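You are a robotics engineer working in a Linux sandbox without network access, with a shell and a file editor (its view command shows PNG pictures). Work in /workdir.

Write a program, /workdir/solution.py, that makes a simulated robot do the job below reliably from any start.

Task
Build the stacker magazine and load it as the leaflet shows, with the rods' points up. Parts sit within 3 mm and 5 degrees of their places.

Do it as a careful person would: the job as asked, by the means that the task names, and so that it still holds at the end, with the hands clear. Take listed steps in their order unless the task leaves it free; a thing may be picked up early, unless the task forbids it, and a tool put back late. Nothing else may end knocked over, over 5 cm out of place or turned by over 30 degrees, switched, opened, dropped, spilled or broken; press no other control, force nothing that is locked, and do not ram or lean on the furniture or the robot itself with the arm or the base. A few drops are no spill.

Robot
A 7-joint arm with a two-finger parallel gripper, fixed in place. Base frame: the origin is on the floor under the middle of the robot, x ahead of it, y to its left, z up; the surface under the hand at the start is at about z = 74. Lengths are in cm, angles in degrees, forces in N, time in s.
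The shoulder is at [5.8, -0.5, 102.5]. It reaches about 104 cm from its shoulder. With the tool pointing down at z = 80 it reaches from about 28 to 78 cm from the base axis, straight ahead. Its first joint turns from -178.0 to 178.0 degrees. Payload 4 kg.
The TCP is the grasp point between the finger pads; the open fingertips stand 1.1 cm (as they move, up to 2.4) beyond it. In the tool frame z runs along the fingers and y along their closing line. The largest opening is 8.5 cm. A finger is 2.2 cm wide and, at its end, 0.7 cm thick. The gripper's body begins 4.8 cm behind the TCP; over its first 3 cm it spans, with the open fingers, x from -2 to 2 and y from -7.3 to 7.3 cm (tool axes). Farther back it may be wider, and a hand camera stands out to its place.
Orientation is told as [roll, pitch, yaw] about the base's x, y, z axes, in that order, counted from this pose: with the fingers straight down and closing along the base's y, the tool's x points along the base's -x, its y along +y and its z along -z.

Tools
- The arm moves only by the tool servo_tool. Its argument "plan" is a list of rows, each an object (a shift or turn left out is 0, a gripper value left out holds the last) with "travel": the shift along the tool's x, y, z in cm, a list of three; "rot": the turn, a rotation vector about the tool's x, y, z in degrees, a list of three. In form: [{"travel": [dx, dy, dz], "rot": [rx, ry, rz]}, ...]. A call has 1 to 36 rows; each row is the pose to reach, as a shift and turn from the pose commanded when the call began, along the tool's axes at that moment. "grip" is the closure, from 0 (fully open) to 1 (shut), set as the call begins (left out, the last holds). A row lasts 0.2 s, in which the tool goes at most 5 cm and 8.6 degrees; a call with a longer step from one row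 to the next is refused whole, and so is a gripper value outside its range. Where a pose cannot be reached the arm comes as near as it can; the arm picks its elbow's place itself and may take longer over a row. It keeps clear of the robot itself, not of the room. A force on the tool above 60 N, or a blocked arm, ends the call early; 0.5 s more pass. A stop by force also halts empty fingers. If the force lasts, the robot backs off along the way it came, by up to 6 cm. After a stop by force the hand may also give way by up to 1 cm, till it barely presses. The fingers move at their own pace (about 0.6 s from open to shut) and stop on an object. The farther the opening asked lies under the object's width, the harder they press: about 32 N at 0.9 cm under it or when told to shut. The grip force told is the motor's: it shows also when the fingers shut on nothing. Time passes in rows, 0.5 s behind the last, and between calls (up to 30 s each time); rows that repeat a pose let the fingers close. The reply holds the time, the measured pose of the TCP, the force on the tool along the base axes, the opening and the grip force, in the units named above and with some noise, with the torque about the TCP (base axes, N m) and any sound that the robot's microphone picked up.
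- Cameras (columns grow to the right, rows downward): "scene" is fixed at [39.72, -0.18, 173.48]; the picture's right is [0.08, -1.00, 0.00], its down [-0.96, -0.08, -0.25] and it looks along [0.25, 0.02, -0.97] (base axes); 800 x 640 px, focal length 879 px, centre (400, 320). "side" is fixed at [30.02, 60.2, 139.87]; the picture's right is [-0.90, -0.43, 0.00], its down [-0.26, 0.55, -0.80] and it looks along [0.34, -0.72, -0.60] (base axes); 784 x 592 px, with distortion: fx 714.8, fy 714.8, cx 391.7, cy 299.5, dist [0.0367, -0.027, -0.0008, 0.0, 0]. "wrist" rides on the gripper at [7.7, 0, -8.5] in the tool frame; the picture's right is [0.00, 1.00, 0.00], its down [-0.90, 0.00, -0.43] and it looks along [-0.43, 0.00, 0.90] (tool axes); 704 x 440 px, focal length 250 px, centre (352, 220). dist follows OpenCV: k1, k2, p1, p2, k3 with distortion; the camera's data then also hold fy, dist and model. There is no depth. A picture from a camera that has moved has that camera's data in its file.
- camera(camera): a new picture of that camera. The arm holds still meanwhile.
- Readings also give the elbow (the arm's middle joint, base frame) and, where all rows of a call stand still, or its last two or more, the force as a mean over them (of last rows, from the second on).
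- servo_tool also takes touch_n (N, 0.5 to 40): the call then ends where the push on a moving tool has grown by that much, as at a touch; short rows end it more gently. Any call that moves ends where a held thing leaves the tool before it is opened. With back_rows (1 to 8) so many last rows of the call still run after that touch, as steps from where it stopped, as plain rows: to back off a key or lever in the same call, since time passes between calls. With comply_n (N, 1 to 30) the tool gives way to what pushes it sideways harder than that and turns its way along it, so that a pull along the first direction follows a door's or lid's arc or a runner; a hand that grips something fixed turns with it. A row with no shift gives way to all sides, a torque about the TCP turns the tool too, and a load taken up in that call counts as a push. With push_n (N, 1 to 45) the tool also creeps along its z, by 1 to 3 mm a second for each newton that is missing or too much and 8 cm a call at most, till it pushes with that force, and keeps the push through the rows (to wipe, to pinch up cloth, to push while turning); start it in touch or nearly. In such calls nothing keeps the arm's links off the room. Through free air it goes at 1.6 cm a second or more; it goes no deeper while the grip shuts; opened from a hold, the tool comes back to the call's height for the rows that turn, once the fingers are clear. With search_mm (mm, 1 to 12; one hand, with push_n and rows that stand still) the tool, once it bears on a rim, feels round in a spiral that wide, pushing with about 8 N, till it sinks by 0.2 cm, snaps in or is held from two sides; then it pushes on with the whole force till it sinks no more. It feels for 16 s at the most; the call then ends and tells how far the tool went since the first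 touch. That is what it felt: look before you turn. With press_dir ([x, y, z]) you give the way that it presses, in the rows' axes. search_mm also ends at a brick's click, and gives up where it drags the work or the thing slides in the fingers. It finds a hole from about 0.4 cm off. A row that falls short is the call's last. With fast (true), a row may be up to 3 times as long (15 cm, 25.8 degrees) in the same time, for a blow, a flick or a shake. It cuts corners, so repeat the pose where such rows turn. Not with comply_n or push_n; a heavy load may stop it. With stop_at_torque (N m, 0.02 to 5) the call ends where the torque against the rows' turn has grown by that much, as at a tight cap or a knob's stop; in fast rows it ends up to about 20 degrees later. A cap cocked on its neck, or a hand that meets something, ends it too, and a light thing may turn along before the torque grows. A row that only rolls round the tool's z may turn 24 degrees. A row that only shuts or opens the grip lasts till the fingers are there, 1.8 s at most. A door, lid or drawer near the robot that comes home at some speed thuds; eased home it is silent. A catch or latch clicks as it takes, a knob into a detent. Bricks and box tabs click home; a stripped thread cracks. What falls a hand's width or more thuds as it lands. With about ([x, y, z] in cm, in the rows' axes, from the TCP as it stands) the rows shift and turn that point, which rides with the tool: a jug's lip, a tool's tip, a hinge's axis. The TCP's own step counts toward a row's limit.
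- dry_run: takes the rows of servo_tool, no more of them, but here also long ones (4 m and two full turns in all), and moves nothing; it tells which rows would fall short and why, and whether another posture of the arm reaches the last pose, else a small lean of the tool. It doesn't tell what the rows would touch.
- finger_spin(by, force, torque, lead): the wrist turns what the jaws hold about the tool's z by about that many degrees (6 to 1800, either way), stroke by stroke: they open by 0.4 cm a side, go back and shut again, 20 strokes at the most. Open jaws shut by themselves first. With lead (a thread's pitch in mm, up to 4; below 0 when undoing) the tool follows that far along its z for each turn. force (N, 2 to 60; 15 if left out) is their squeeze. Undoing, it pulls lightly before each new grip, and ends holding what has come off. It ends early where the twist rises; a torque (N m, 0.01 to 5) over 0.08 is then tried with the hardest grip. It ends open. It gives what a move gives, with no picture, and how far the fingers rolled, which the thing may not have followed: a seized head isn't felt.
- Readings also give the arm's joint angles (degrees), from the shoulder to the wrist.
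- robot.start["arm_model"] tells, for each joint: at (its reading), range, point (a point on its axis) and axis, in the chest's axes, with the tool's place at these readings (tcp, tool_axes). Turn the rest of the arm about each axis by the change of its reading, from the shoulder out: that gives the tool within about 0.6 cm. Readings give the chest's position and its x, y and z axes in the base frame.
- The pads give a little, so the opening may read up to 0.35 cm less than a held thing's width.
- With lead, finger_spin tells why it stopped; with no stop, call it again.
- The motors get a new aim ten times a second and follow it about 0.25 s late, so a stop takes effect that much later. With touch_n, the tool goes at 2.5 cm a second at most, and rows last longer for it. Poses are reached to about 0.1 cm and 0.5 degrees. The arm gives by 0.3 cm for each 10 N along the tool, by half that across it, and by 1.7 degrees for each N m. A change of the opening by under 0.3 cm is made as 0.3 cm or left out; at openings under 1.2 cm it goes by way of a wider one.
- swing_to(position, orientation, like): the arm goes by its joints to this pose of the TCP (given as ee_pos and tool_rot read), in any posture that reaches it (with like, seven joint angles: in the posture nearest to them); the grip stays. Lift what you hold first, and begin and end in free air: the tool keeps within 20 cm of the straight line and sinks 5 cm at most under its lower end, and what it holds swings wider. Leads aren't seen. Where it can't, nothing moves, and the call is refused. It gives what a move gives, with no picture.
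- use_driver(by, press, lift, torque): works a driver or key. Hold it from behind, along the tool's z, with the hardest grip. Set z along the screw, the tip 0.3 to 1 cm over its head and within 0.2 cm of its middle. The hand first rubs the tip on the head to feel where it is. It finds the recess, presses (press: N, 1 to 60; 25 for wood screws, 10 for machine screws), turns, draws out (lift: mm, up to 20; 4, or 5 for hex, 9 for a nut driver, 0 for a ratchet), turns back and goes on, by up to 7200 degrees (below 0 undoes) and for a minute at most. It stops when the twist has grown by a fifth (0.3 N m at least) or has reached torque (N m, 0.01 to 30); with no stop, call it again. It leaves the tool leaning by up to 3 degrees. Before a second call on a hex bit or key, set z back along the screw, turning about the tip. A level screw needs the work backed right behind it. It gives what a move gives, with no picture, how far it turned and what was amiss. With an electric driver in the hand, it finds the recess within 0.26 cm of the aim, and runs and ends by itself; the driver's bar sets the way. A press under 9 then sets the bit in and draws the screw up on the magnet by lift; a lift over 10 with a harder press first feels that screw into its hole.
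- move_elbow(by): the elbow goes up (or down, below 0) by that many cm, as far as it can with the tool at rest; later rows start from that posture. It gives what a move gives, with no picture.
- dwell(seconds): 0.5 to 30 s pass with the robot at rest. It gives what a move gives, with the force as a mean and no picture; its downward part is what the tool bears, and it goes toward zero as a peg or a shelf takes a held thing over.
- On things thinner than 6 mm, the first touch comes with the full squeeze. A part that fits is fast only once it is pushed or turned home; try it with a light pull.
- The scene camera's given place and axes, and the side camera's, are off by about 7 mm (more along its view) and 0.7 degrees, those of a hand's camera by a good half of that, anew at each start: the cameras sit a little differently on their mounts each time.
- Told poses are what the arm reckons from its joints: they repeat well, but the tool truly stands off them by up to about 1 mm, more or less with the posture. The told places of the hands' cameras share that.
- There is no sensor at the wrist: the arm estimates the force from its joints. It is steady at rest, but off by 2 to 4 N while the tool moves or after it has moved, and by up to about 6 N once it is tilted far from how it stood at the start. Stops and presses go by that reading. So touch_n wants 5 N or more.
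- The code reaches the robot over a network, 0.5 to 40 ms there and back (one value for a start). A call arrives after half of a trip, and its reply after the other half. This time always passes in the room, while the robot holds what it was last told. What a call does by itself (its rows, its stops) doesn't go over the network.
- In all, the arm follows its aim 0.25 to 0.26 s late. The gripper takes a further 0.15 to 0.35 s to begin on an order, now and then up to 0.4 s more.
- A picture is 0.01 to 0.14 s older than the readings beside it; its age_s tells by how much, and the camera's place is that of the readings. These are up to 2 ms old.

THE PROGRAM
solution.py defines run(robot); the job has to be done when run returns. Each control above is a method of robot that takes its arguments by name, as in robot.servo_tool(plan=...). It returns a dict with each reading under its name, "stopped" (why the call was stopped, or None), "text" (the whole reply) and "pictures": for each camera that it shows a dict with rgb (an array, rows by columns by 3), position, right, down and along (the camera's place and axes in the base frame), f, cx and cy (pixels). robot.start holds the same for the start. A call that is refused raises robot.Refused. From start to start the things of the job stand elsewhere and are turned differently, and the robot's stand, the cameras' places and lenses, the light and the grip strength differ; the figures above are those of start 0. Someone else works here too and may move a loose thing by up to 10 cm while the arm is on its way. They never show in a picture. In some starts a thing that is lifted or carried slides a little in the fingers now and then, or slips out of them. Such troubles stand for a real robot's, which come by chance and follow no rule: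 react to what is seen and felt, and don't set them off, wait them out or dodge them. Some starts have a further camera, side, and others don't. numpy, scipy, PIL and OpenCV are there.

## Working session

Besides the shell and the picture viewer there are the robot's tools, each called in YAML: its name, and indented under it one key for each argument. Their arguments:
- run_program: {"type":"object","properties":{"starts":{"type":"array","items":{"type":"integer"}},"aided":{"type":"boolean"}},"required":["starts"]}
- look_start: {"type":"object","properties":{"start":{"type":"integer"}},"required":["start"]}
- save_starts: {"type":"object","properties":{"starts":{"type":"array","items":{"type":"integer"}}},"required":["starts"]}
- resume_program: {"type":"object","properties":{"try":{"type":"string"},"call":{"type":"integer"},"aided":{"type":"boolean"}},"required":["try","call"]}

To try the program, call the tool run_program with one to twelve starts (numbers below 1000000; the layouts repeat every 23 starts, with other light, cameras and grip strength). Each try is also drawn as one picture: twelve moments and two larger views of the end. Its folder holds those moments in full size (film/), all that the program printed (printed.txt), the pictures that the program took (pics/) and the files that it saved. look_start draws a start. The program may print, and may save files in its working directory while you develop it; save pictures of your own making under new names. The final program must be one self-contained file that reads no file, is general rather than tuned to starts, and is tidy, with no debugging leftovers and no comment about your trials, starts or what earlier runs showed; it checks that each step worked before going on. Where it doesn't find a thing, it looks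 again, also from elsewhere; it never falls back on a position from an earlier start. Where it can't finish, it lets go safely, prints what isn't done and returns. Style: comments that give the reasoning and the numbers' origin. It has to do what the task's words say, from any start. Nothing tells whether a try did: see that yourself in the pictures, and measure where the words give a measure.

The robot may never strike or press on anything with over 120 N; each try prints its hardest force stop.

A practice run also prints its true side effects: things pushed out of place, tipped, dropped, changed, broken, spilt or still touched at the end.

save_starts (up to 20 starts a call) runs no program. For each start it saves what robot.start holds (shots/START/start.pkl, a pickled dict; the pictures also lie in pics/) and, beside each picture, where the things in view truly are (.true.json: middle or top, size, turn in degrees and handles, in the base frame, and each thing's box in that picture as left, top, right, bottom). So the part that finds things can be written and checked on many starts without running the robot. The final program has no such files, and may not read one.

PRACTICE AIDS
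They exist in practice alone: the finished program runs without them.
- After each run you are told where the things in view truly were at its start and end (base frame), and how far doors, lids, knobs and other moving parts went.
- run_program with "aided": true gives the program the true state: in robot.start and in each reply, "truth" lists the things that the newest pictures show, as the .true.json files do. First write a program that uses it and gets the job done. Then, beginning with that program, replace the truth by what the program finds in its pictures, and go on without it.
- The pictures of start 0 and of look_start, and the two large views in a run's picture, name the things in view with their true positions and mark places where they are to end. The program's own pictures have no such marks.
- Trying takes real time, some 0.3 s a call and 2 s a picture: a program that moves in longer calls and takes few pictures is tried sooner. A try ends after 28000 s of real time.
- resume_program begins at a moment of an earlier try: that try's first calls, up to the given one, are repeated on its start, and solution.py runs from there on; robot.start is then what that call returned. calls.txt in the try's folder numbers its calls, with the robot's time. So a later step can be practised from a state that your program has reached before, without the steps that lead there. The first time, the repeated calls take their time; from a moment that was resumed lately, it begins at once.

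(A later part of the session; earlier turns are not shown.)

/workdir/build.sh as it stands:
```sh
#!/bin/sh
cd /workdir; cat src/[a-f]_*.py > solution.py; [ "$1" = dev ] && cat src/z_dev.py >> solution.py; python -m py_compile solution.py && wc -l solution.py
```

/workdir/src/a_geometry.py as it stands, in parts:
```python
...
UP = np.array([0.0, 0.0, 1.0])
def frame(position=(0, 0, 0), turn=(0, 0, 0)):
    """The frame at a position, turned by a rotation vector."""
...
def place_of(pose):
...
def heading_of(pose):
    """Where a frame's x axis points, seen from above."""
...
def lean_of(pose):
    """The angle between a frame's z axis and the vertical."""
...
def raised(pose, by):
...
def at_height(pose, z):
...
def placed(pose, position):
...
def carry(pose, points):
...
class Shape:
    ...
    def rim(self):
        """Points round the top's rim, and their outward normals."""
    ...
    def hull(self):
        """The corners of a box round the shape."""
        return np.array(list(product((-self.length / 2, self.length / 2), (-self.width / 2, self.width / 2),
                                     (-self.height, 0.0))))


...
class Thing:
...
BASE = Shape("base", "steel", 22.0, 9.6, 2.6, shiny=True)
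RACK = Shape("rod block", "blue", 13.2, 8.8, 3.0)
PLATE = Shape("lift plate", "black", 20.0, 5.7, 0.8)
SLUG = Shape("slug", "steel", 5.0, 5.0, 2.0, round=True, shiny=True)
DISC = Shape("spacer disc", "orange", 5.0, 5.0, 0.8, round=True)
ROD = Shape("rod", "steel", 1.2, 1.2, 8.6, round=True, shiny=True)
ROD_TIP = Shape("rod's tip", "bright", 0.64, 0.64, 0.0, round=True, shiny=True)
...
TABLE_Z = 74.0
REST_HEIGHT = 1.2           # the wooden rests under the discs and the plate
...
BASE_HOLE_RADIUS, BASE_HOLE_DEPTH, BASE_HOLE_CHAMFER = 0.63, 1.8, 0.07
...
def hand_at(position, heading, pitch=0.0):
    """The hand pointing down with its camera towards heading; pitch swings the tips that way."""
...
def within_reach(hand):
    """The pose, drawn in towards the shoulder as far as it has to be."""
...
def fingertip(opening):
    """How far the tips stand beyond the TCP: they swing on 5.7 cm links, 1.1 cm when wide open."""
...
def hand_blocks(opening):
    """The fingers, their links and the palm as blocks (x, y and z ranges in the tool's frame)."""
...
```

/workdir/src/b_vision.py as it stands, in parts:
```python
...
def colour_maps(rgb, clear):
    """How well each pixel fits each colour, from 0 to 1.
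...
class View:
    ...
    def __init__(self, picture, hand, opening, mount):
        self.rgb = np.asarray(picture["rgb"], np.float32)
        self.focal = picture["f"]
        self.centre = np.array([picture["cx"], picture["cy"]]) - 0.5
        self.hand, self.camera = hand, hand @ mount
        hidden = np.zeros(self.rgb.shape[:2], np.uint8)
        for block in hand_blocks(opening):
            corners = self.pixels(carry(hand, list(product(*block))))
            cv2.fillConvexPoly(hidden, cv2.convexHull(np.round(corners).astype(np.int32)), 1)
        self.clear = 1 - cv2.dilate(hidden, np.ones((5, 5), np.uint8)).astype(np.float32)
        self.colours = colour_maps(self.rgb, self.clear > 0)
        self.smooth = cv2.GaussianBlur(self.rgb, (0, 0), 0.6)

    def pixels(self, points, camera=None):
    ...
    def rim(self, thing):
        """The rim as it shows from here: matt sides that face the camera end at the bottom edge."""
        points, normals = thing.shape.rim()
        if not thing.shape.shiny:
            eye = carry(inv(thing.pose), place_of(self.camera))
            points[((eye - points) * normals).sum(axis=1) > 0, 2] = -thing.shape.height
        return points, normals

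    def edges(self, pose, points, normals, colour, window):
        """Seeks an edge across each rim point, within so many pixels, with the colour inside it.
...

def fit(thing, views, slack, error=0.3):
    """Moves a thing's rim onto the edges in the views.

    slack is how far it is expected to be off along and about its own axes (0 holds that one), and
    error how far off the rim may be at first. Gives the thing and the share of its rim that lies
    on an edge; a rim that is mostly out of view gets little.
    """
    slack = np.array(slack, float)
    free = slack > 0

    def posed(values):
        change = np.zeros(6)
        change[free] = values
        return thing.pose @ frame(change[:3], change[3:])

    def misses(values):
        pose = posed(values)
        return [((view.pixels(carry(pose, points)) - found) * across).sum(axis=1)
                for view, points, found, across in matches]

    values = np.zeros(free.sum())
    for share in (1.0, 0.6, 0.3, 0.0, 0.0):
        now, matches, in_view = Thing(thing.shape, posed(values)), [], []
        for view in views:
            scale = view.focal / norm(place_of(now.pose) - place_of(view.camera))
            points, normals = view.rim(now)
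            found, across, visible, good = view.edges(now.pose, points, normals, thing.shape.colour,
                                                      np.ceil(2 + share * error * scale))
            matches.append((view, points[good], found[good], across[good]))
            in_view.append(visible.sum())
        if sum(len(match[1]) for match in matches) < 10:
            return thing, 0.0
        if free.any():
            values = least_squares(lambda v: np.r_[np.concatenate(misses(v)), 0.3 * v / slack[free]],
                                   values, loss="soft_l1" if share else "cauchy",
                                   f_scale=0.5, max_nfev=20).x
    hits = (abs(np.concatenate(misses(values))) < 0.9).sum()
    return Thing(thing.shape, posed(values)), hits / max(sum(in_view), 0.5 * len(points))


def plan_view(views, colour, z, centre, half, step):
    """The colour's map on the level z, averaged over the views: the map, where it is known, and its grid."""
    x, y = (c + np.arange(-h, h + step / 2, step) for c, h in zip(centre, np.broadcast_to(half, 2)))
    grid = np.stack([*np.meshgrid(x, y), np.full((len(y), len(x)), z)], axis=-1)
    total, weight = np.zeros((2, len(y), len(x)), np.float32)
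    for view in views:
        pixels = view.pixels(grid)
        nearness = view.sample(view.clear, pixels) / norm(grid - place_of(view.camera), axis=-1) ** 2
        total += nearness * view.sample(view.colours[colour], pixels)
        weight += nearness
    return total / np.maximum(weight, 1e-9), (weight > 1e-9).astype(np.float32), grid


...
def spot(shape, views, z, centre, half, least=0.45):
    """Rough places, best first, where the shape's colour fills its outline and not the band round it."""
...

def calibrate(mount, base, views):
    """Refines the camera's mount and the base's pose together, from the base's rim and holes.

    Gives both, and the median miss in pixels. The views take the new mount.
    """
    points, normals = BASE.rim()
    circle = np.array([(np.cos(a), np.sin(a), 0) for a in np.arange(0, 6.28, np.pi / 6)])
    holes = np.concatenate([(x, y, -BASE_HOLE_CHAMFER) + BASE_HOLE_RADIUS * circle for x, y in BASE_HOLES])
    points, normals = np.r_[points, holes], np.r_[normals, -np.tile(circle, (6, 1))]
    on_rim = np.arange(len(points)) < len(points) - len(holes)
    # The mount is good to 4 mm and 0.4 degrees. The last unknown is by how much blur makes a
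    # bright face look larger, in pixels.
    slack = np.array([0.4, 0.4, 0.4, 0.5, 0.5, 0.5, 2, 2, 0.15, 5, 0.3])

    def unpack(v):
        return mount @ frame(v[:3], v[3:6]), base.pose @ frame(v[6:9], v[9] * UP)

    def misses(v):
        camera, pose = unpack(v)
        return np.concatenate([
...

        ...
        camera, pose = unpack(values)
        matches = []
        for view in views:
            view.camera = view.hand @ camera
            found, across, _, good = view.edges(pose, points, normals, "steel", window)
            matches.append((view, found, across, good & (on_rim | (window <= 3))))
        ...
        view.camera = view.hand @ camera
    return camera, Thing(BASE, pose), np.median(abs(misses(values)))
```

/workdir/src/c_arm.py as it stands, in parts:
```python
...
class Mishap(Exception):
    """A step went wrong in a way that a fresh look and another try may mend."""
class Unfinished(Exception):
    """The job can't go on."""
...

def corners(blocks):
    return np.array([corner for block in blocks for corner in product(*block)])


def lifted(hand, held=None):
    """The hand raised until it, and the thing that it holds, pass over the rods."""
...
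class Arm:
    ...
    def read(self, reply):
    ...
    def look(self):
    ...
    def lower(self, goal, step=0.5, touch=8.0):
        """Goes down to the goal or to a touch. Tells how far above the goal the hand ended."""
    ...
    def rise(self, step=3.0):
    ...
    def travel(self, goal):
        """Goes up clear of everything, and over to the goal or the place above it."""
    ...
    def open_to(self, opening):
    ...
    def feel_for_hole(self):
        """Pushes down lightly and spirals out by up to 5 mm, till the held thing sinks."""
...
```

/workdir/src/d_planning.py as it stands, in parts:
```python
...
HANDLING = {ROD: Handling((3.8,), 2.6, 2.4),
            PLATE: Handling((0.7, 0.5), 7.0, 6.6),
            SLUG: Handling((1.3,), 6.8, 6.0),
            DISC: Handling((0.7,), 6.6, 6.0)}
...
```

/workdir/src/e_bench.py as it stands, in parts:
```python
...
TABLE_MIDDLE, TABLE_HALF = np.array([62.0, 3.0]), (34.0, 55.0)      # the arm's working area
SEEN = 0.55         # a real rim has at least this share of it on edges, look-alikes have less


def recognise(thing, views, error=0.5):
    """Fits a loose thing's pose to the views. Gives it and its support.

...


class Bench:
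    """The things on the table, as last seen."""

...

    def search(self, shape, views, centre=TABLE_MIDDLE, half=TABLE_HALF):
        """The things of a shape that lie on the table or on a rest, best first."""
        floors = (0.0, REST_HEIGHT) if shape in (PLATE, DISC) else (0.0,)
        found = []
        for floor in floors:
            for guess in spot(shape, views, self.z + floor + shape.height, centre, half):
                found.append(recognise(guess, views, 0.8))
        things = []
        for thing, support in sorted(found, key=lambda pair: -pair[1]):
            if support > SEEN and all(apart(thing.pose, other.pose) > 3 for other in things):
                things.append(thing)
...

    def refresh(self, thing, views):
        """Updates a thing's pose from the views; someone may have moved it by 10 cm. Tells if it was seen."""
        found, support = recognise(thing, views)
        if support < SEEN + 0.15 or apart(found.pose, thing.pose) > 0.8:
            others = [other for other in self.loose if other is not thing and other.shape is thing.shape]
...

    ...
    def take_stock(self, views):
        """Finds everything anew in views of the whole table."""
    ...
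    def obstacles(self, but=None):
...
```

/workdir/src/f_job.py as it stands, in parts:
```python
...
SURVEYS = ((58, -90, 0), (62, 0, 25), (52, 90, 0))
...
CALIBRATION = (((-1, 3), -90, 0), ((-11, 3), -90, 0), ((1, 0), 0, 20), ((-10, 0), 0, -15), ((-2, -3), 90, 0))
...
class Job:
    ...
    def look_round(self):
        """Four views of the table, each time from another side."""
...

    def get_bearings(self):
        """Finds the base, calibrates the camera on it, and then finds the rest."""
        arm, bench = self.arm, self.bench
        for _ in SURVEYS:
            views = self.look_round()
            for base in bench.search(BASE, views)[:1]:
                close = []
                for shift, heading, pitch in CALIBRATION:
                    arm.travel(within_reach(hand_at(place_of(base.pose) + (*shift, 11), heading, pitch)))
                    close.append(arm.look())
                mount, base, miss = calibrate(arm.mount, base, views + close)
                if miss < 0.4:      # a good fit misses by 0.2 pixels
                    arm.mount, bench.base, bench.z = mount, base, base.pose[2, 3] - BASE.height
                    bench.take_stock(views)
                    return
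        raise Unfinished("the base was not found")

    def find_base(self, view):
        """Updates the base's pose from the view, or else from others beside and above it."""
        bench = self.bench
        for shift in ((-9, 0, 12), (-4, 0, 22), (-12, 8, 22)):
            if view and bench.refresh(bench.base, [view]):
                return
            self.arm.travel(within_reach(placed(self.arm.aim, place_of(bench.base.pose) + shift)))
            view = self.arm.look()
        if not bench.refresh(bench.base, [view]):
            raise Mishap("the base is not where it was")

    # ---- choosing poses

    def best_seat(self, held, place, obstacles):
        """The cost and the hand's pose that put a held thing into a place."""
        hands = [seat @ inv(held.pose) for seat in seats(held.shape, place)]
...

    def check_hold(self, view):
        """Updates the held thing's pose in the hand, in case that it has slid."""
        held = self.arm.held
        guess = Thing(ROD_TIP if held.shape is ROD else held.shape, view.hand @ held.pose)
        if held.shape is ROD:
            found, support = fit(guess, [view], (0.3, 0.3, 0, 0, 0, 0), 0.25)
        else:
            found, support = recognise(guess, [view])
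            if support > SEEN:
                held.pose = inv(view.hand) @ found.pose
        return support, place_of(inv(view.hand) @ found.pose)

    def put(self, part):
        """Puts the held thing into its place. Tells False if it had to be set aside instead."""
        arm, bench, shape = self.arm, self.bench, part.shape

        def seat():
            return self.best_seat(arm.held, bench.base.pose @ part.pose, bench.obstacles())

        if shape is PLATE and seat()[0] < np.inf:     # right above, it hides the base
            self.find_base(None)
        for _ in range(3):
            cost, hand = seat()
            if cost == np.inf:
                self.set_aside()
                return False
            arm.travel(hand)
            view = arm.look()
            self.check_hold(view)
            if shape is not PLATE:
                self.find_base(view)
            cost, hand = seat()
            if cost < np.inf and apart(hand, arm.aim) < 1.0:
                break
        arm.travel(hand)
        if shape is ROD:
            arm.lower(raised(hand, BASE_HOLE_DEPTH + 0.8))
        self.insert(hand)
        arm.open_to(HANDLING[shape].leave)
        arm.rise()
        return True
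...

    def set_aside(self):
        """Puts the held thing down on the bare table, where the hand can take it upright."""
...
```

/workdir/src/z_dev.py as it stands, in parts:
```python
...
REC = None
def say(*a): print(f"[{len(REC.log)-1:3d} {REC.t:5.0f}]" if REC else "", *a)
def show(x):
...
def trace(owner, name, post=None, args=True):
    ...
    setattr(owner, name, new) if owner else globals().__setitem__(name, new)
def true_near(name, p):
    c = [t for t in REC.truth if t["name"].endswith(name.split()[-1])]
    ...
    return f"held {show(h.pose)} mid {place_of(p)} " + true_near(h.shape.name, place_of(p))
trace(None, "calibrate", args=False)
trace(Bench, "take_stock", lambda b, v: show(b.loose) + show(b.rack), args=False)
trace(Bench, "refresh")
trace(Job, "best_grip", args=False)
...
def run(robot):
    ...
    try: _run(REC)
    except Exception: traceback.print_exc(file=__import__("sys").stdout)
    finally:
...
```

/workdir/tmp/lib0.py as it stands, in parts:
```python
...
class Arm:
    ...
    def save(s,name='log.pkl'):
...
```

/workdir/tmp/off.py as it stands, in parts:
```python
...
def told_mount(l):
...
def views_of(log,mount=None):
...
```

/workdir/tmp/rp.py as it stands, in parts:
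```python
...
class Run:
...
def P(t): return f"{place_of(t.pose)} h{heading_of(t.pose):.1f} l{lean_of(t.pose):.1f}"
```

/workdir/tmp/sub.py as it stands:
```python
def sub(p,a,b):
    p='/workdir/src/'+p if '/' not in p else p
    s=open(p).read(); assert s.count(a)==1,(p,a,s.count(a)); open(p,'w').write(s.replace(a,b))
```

View /workdir/tmp/a.png

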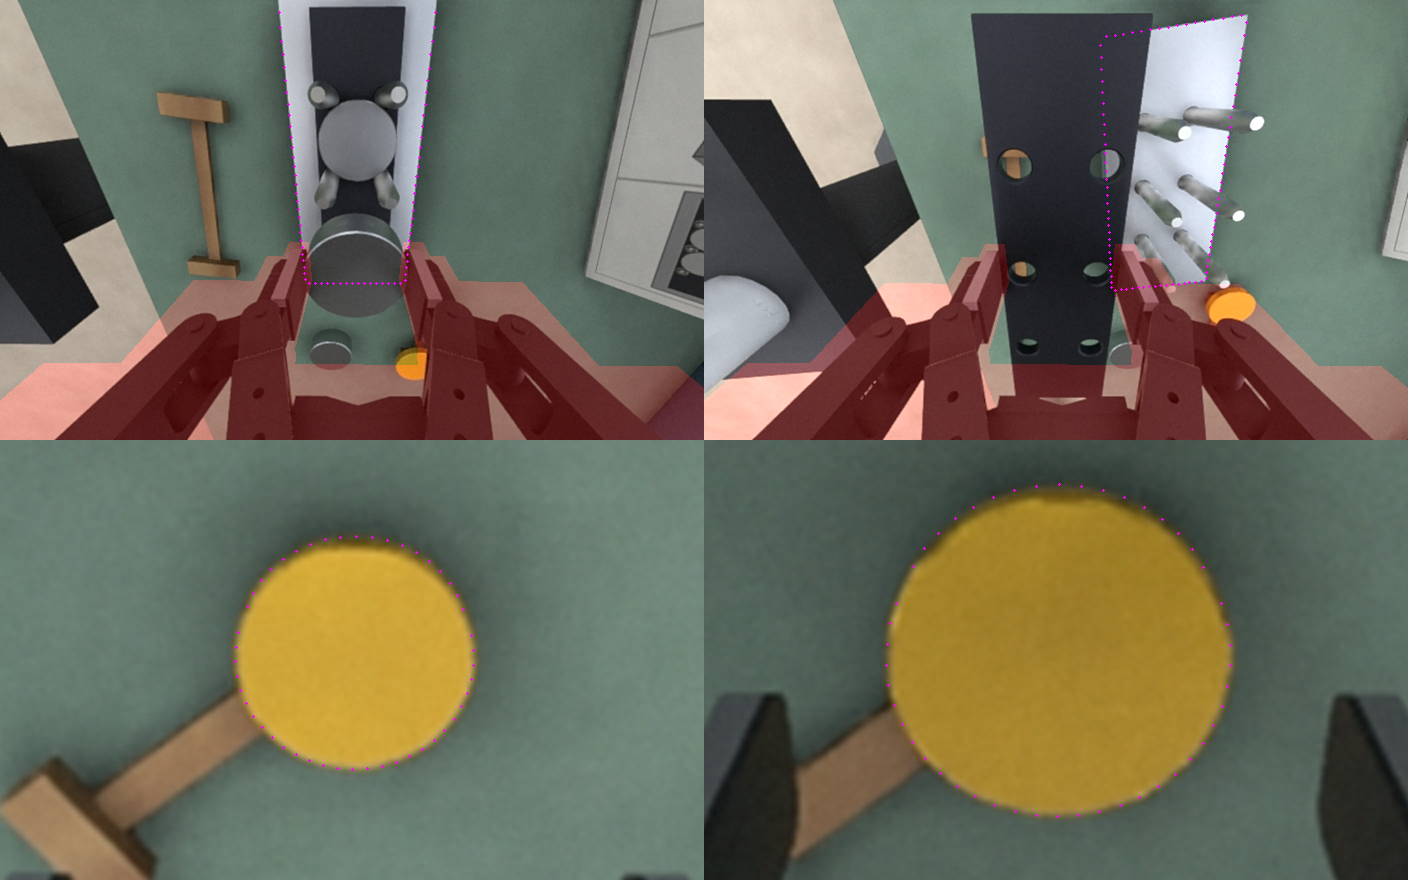

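```bash
cd /workdir && python - <<'E'
exec(open('/workdir/tmp/sub.py').read())
B='b_vision.py'
sub(B,'''        hidden = np.zeros(self.rgb.shape[:2], np.uint8)
        for block in hand_blocks(opening):
            corners = self.pixels(carry(hand, list(product(*block))))
            cv2.fillConvexPoly(hidden, cv2.convexHull(np.round(corners).astype(np.int32)), 1)
        self.clear = 1 - cv2.dilate(hidden, np.ones((5, 5), np.uint8)).astype(np.float32)
        self.colours = colour_maps(self.rgb, self.clear > 0)
        self.smooth = cv2.GaussianBlur(self.rgb, (0, 0), 0.6)
''','''        self.clear = np.ones(self.rgb.shape[:2], np.float32)     # 0 where the table is hidden
        for block in hand_blocks(opening):
            self.hide(carry(hand, corners([block])))
        self.colours = colour_maps(self.rgb, self.clear > 0)
        self.smooth = cv2.GaussianBlur(self.rgb, (0, 0), 0.6)

    def hide(self, points):
        outline = cv2.convexHull(np.round(self.pixels(points)).astype(np.int32))
        cv2.fillConvexPoly(self.clear, outline, 0)
        cv2.polylines(self.clear, [outline], True, 0, 4)
''')
sub(B,'''        """The rim as it shows from here: matt sides that face the camera end at the bottom edge."""
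        points, normals = thing.shape.rim()
        if not thing.shape.shiny:
            eye = carry(inv(thing.pose), place_of(self.camera))
            points[((eye - points) * normals).sum(axis=1) > 0, 2] = -thing.shape.height
        return points, normals
''','''        """The rim's points, their normals and their numbers.

        A matt side that faces the camera shows its upper or its lower edge, as the light falls,
        so there each point is listed twice.
        """
        points, normals = thing.shape.rim()
        eye = carry(inv(thing.pose), place_of(self.camera))
        facing = np.flatnonzero((((eye - points) * normals).sum(axis=1) > 0) & (not thing.shape.shiny))
        numbers = np.r_[np.arange(len(points)), facing]
        return np.r_[points, points[facing] - thing.shape.height * UP], normals[numbers], numbers
''')
s=open('src/'+B).read()
a=s.index('def fit('); b=s.index('def plan_view')
s=s[:a]+'''def fit(thing, views, slack, error=0.3):
    """Moves a thing's rim onto the edges in the views. Gives the thing and its support.

    slack is how far it is expected to be off along and about its own axes (0 holds that one), and
    error how far off the rim may be at first. The support is the share of the rim in view that
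    lies on an edge, taken for the worse of the thing's two directions: long sides alone don't
    tell where a block ends.
    """
    slack = np.array(slack, float)
    free = slack > 0

    def posed(values):
        change = np.zeros(6)
        change[free] = values
        return thing.pose @ frame(change[:3], change[3:])

    def misses(values):
        pose = posed(values)
        return np.concatenate([((view.pixels(carry(pose, points)) - found) * across).sum(axis=1)
                               for view, points, found, across in matches])

    facings = thing.shape.rim()[1][:, :2] ** 2
    values = np.zeros(free.sum())
    for share in (1.0, 0.6, 0.3, 0.0, 0.0):
        now, matches, matched, in_view = Thing(thing.shape, posed(values)), [], [], 0
        for index, view in enumerate(views):
            scale = view.focal / norm(place_of(now.pose) - place_of(view.camera))
            points, normals, numbers = view.rim(now)
            found, across, visible, good = view.edges(now.pose, points, normals, thing.shape.colour,
                                                      np.ceil(2 + share * error * scale))
            matches.append((view, points[good], found[good], across[good]))
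            matched += list(index * len(facings) + numbers[good])
            in_view += facings[np.unique(numbers[visible])].sum(axis=0)
        if len(matched) < 10:
            return thing, 0.0
        values = least_squares(lambda v: np.r_[misses(v), 0.3 * v / slack[free]], values,
                               loss="soft_l1" if share else "cauchy", f_scale=0.5, max_nfev=20).x
    hits = facings[np.unique(np.array(matched)[abs(misses(values)) < 0.9]) % len(facings)].sum(axis=0)
    return Thing(thing.shape, posed(values)), min(hits / np.maximum(in_view, 0.3 * facings.sum(axis=0)))


def recognise(guesses, views, error=0.5):
    """Fits a thing to the views, and gives it and its support.

    Height and lean show only faintly in the size and shape of a rim. So they are taken from the
    best of the guesses, unless the rim fits clearly better without.
    """
    shape = guesses[0].shape
    turn = 0 if shape.round else 3
    found, support = max((fit(guess, views, (1, 1, 0, 0, 0, turn), error) for guess in guesses),
                         key=lambda result: result[1])
    if support < 0.85 and shape not in (BASE, RACK):
        free, better = fit(guesses[-1], views, (1, 1, 0.7, 8, 8, turn), error)
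        if better > support + 0.15:
            return free, better
    return found, support


'''+s[b:]
open('src/'+B,'w').write(s)

sub('c_arm.py','''def corners(blocks):
    return np.array([corner for block in blocks for corner in product(*block)])


''','')
s=open('src/a_geometry.py').read()
s+='''

def corners(blocks):
    return np.array([corner for block in blocks for corner in product(*block)])
'''
open('src/a_geometry.py','w').write(s)
sub('a_geometry.py','''        """The corners of a box round the shape."""
        return np.array(list(product((-self.length / 2, self.length / 2), (-self.width / 2, self.width / 2),
                                     (-self.height, 0.0))))
''','''        """Points round the top and round the underside."""
        points, normals = self.rim()
        if not self.round:
            points = corners([((-self.length / 2, self.length / 2), (-self.width / 2, self.width / 2), (0.0,))])
        return np.r_[points, points - self.height * UP]
''')
sub('a_geometry.py',"        points, normals = self.rim()\n        if not self.round","        points = self.rim()[0]\n        if not self.round")

E_='e_bench.py'
s=open('src/'+E_).read(); a=s.index('def recognise'); b=s.index('class Bench'); open('src/'+E_,'w').write(s[:a]+s[b:])
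sub(E_,'''        floors = (0.0, REST_HEIGHT) if shape in (PLATE, DISC) else (0.0,)
        found = []
        for floor in floors:
            for guess in spot(shape, views, self.z + floor + shape.height, centre, half):
                found.append(recognise(guess, views, 0.8))
''','''        found = [recognise([guess], views, 0.8)
                 for z in self.levels(shape) for guess in spot(shape, views, z, centre, half)]
''')
sub(E_,'''    def search(self''','''    def levels(self, shape):
        """The heights of a thing's top when it lies flat."""
        return [self.z + shape.height + floor for floor in (0, REST_HEIGHT)[:1 + (shape in (PLATE, DISC))]]

    def search(self''')
sub(E_,'''        found, support = recognise(thing, views)
''','''        flat = [Thing(thing.shape, frame((*thing.pose[:2, 3], z), heading_of(thing.pose) * UP))
                for z in self.levels(thing.shape) if abs(z - thing.pose[2, 3]) < 0.6]
        found, support = recognise(flat + [thing], views)
''')
J='f_job.py'
s=open('src/'+J).read()
a=s.index('    def get_bearings'); b=s.index('    # ---- choosing poses')
s=s[:a]+'''    def get_bearings(self):
        """Finds the base, calibrates the camera on it, and then finds the rest."""
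        arm, bench = self.arm, self.bench
        for _ in SURVEYS:
            views = self.look_round()
            for guess in spot(BASE, views, TABLE_Z + BASE.height, TABLE_MIDDLE, TABLE_HALF):
                _, base, support = calibrate(arm.mount, guess, views)
                if support > 0.75:      # the leaflet's grey panels reach 0.6
                    close = []
                    for shift, heading, pitch in CALIBRATION:
                        arm.travel(within_reach(hand_at(place_of(base.pose) + (*shift, 11), heading, pitch)))
                        close.append(arm.look())
                    base.pose = at_height(base.pose, self.feel_height(base))
                    arm.mount, bench.base, _ = calibrate(arm.mount, base, views + close, z_slack=0.01)
                    bench.z = bench.base.pose[2, 3] - BASE.height
                    bench.take_stock(views)
                    return
        raise Unfinished("the base was not found")

    def feel_height(self, base):
        """Touches the base's top: the pictures alone leave its height open by 2 mm."""
        arm = self.arm
        hand = raised(hand_at(place_of(base.pose), 0), fingertip(4.0))
        arm.open_to(4.0)
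        arm.travel(hand)
        arm.lower(raised(hand, 1.0))
        arm.lower(raised(hand, -0.8), step=0.15, touch=7.0)
        felt = arm.pose[2, 3] - fingertip(arm.opening)
        arm.rise()
        return felt if abs(felt - base.pose[2, 3]) < 0.6 else base.pose[2, 3]

'''+s[b:]
a=s.index('    def check_hold'); b=s.index('    def set_aside')
s=s[:a]+'''    def check_hold(self, view):
        """Updates the held thing's pose in the hand, in case that it has slid."""
        held = self.arm.held
        guess = Thing(ROD_TIP if held.shape is ROD else held.shape, view.hand @ held.pose)
        if held.shape is ROD:
            found, support = fit(guess, [view], (0.3, 0.3, 0, 0, 0, 0), 0.25)
        else:
            found, support = recognise([guess], [view])
            if support > SEEN:
                held.pose = inv(view.hand) @ found.pose
        return support, place_of(inv(view.hand) @ found.pose)

    def line_up(self, hand):
        """Looks at the held thing and at the base, from above the seat or as near as both show."""
        arm, bench = self.arm, self.bench
        # A slug or a disc hides the base's one end, so the other has to be in the picture.
        # The plate hides all that is under it.
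        middle = place_of(bench.base.pose) + 3 * hand[:3, 0]
        shifts = [(-11, 0, 0), (-6, 0, 22), (-14, 8, 22)]
        lookouts = [within_reach(lifted(placed(hand, middle + shift), arm.held)) for shift in shifts]
        if arm.held.shape is not PLATE:
            lookouts.insert(0, hand if arm.held.shape is ROD else placed(hand, middle))
        for lookout in lookouts:
            arm.travel(lookout)
            view = arm.look()
            self.check_hold(view)
            view.hide(carry(view.hand @ arm.held.pose, arm.held.shape.hull()))
            if bench.refresh(bench.base, [view]):
                return
        raise Mishap("the base is not where it was")

    def put(self, part):
        """Puts the held thing into its place. Tells False if it had to be set aside instead."""
        arm, bench = self.arm, self.bench

        def seat():
            return self.best_seat(arm.held, bench.base.pose @ part.pose, bench.obstacles())

        for _ in range(3):
            cost, hand = seat()
            if cost < np.inf:
                self.line_up(hand)
                cost, hand = seat()
            if cost == np.inf:
                self.set_aside()
                return False
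            arm.travel(hand)
            if self.insert(hand):
                arm.open_to(HANDLING[part.shape].leave)
                arm.rise()
                return True
        raise Mishap(f"the {part.shape.name} does not go in")

    def insert(self, hand):
        """Lowers the held thing to its seat; where it bears on a rim, it feels for the way in."""
        arm = self.arm
        if arm.held.shape is ROD and arm.lower(raised(hand, BASE_HOLE_DEPTH + 0.8)) > 0.5:
            return False
        if arm.lower(raised(hand, -0.2), step=0.25) > 0.55:
            arm.feel_for_hole()
            if arm.pose[2, 3] - hand[2, 3] > 0.35:
                arm.lower(at_height(arm.aim, hand[2, 3] - 0.2), step=0.25)
        return arm.pose[2, 3] - hand[2, 3] < 0.35

'''+s[b:]
open('src/'+J,'w').write(s)
sub(B,'def calibrate(mount, base, views):','def calibrate(mount, base, views, z_slack=0.15):')
sub(B,'Gives both, and the median miss in pixels. The views take the new mount.',"Gives both, and the base's support. The views take the new mount.")
sub(B,'2, 2, 0.15, 5, 0.3]','2, 2, z_slack, 5, 0.3]')
sub(B,'    return camera, Thing(BASE, pose), np.median(abs(misses(values)))','    return camera, Thing(BASE, pose), fit(Thing(BASE, pose), views, (1, 1, 0, 0, 0, 1), 0.1)[1]')
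sub(B,'''        matches = []
        for view in views:
            view.camera = view.hand @ camera
            found''','''        matches = []
        for view in views:
            view.camera = view.hand @ camera
            found''')
Z='z_dev.py'
sub(Z,'''def say(*a): print(f"[{len(REC.log)-1:3d} {REC.t:5.0f}]" if REC else "", *a)''','''import builtins
OUT = open("log.txt", "w")
def say(*a): builtins.print(f"[{len(REC.log)-1:3d} {REC.t:4.0f}]" if REC else "", *a, file=OUT, flush=True)
def print(*a): builtins.print(f"[{len(REC.log)-1}]", *a); say("PRINT", *a)''')
sub(Z,'''traceback.print_exc(file=__import__("sys").stdout)''','print(traceback.format_exc())')
sub(Z,'''trace(None, "calibrate", args=False)''','''trace(None, "calibrate", args=False)
trace(Job, "feel_height")
trace(Job, "get_bearings", lambda j: np.save("mount.npy", j.arm.mount))''')
sub(Z,'''def true_near''','''_rec = recognise
def recognise(g, v, *a):
    r = _rec(g, v, *a); global LAST; LAST = r[1]; return r
def true_near''')
sub(Z,'trace(Bench, "refresh")','trace(Bench, "refresh", lambda b, t, v: f"sup {LAST:.2f} " + true_near(t.shape.name, place_of(t.pose)))')
E
./build.sh dev; python - <<'E'
exec(open('/workdir/tmp/rp.py').read())
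R=Run('009_start1',cal=False); V=[R.view(i) for i in R.shots[:4]]
for g in spot(BASE,V,76.6,TABLE_MIDDLE,TABLE_HALF): m,b,s=calibrate(R.mount,g,V); print(P(g),P(b),s)
R=Run('009_start2'); b=Thing(BASE,frame((54.46,10.0,76.59),-90*UP))
for i in (167,127,150,29): t,s=recognise([b],[R.view(i)]); print(P(t),s)
d=Thing(DISC,frame((62.06,-14.2,75.99)))
for i in (227,229): t,s=recognise([d],[R.view(i)]); print(P(t),s)
for f in sorted(glob.glob('runs/008*/log.pkl')):
    L=pickle.load(open(f,'rb')); V=views_of(L); o=f[14:17]; t0=time.time()
    c=spot(BASE,V,76.6,TABLE_MIDDLE,TABLE_HALF)
    for g in c[::-1]: m,b,s=calibrate(told_mount(L[0]),g,V); o+=' %.2f'%s
    B=Bench(); B.z=b.pose[2,3]-2.6
    for sh in(RACK,PLATE,SLUG,DISC):
        o+=' |'+sh.name[:3]
        for z in B.levels(sh):
            for g in spot(sh,V,z,TABLE_MIDDLE,TABLE_HALF):
                t,s=recognise([g],V,.8); o+=' %.2f'%s+(' (%.1f l%.0f)'%(t.pose[2,3]-B.z,lean_of(t.pose)) if s>.5 and (lean_of(t.pose)>0 or sh in (PLATE,DISC)) else '')
    print(o)
E
```

```text
1133 solution.py
[60.2  5.  76.6] h-88.0 l0.0 [59.77  4.92 76.68] h-89.9 l0.0 1.0
[86.2 -7.  76.6] h-92.0 l0.0 [86.22 -5.27 76.57] h-93.6 l0.0 0.53125
[87.4 14.6 76.6] h-96.0 l0.0 [83.84 17.14 76.63] h-92.7 l0.0 0.125
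[54.48 10.   76.59] h-89.9 l0.0 0.0
[54.52  9.97 76.59] h-89.9 l0.0 0.4642857142857143
[54.46  9.99 76.59] h-89.9 l0.0 0.75
[54.5  10.02 76.59] h-89.9 l0.0 0.9411764705882353
[ 62.07 -14.21  75.99] h0.0 l0.0 1.0
[ 62.09 -14.21  75.99] h0.0 l0.0 0.9313980579413864
115 0.19 0.33 1.00 |rod 0.89 |lif 1.00 (0.8 l0) 1.00 (0.7 l1) 0.08 |slu 1.00 1.00 0.95 0.93 0.42 0.41 |spa 1.00 (1.9 l0) 0.96 (2.0 l0) 1.00 (2.0 l0) 0.96 (2.0 l0)
116 0.11 0.55 1.00 |rod 0.88 |lif 0.99 (0.8 l0) 0.70 (2.0 l0) |slu 1.00 1.00 1.00 1.00 0.62 (3.5 l37) |spa 0.93 (2.1 l3) 1.00 (2.0 l1) 0.90 (2.0 l0) 1.00 (2.0 l0)
117 1.00 |rod 0.88 (3.0 l0) |lif 0.53 (0.8 l0) 0.98 (2.0 l0) |slu 1.00 0.91 0.97 1.00 |spa 1.00 (2.0 l1) 1.00 (2.1 l0) 1.00 (2.0 l0) 1.00 (2.0 l0)
118 0.10 0.19 1.00 |rod 0.81 |lif 0.86 (1.9 l1) 0.18 0.88 (2.0 l0) 0.22 |slu 1.00 0.98 1.00 0.89 0.40 0.17 |spa 1.00 (2.1 l1) 1.00 (2.1 l1) 1.00 (2.0 l0) 1.00 (2.0 l0)
119 0.16 0.56 1.00 |rod 0.79 (3.0 l0) |lif 0.99 (1.4 l4) 0.99 (1.4 l4) 0.19 |slu 0.90 1.00 1.00 (1.8 l1) 1.00 0.52 (4.5 l41) 0.45 |spa 0.98 (2.0 l1) 1.00 (2.1 l1) 0.98 (2.0 l0) 1.00 (2.0 l0)
120 0.37 1.00 |rod 0.88 |lif 0.97 (1.9 l2) 0.97 (2.0 l0) |slu 1.00 1.00 1.00 1.00 0.62 (3.3 l37) |spa 1.00 (2.0 l2) 1.00 (2.0 l0) 1.00 (2.0 l0) 1.00 (2.0 l0)
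121 0.25 0.55 1.00 |rod 0.78 |lif 0.91 (1.9 l1) 1.00 (2.0 l0) 0.18 |slu 0.92 1.00 1.00 1.00 0.50 0.28 |spa 0.97 (2.0 l1) 1.00 (2.0 l1) 1.00 (2.0 l0) 0.97 (2.0 l0)
122 0.27 0.61 0.99 |rod 0.87 (3.0 l0) |lif 1.00 (1.5 l4) 1.00 (1.5 l4) |slu 0.97 1.00 1.00 (1.8 l1) 1.00 0.46 0.55 (4.6 l40) |spa 0.95 (1.6 l3) 0.98 (2.1 l0) 0.97 (2.0 l0) 0.98 (2.0 l0)
123 0.20 0.52 1.00 |rod 0.88 (3.0 l0) |lif 0.95 (0.8 l0) 0.83 (0.7 l6) |slu 1.00 1.00 0.95 1.00 0.47 0.43 |spa 1.00 (2.1 l1) 1.00 (2.1 l2) 1.00 (2.0 l0) 1.00 (2.0 l0)
124 0.33 1.00 |rod 0.84 |lif 0.70 (1.9 l2) 0.72 (2.0 l0) |slu 1.00 1.00 1.00 1.00 0.60 (2.6 l36) |spa 1.00 (1.9 l1) 1.00 (1.9 l1) 1.00 (2.0 l0) 1.00 (2.0 l0)
125 0.57 0.12 1.00 |rod 0.90 |lif 0.91 (1.9 l1) 0.92 (2.0 l0) |slu 1.00 (1.7 l0) 0.91 0.99 (1.8 l0) 1.00 0.51 (4.7 l42) 0.44 |spa 0.98 (1.9 l1) 1.00 (1.9 l0) 1.00 (2.0 l0) 1.00 (2.0 l0)
126 0.31 1.00 |rod 0.86 |lif 0.97 (1.7 l12) 0.97 (1.7 l12) |slu 1.00 1.00 1.00 1.00 |spa 1.00 (2.0 l1) 1.00 (1.9 l1) 1.00 (2.0 l0) 1.00 (2.0 l0)
```

```bash
cd /workdir && python - <<'E'
exec(open('/workdir/tmp/sub.py').read())
sub('b_vision.py','''    Height and lean show only faintly in the size and shape of a rim. So they are taken from the
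    best of the guesses, unless the rim fits clearly better without.
    """
    shape = guesses[0].shape
    turn = 0 if shape.round else 3
    found, support = max((fit(guess, views, (1, 1, 0, 0, 0, turn), error) for guess in guesses),
                         key=lambda result: result[1])
    if support < 0.85 and shape not in (BASE, RACK):
        free, better = fit(guesses[-1], views, (1, 1, 0.7, 8, 8, turn), error)
        if better > support + 0.15:
            return free, better
    return found, support
''','''    Height and lean show only faintly in the size and shape of a rim. So they are taken from the
    first guess, unless a later one, or leaving them free, fits clearly better.
    """
    shape = guesses[0].shape
    turn = 0 if shape.round else 3
    tries = [(guess, (1, 1, 0, 0, 0, turn)) for guess in guesses]
    if shape not in (BASE, RACK):
        tries.append((guesses[-1], (1, 1, 0.7, 8, 8, turn)))
    best, most = guesses[0], 0.0
    for guess, slack in tries:
        if most < 0.87:
            found, support = fit(guess, views, slack, error)
            if support > most + 0.13:
                best, most = found, support
    return best, most
''')
sub('e_bench.py','SEEN = 0.55 ','SEEN = 0.6  ')
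sub('e_bench.py','if support > SEEN and all(','if support > SEEN and lean_of(thing.pose) < 30 and all(')
sub('e_bench.py','support < SEEN + 0.15 or','support < SEEN + 0.1 or')
E
./build.sh dev
```

```text
1136 solution.py
```

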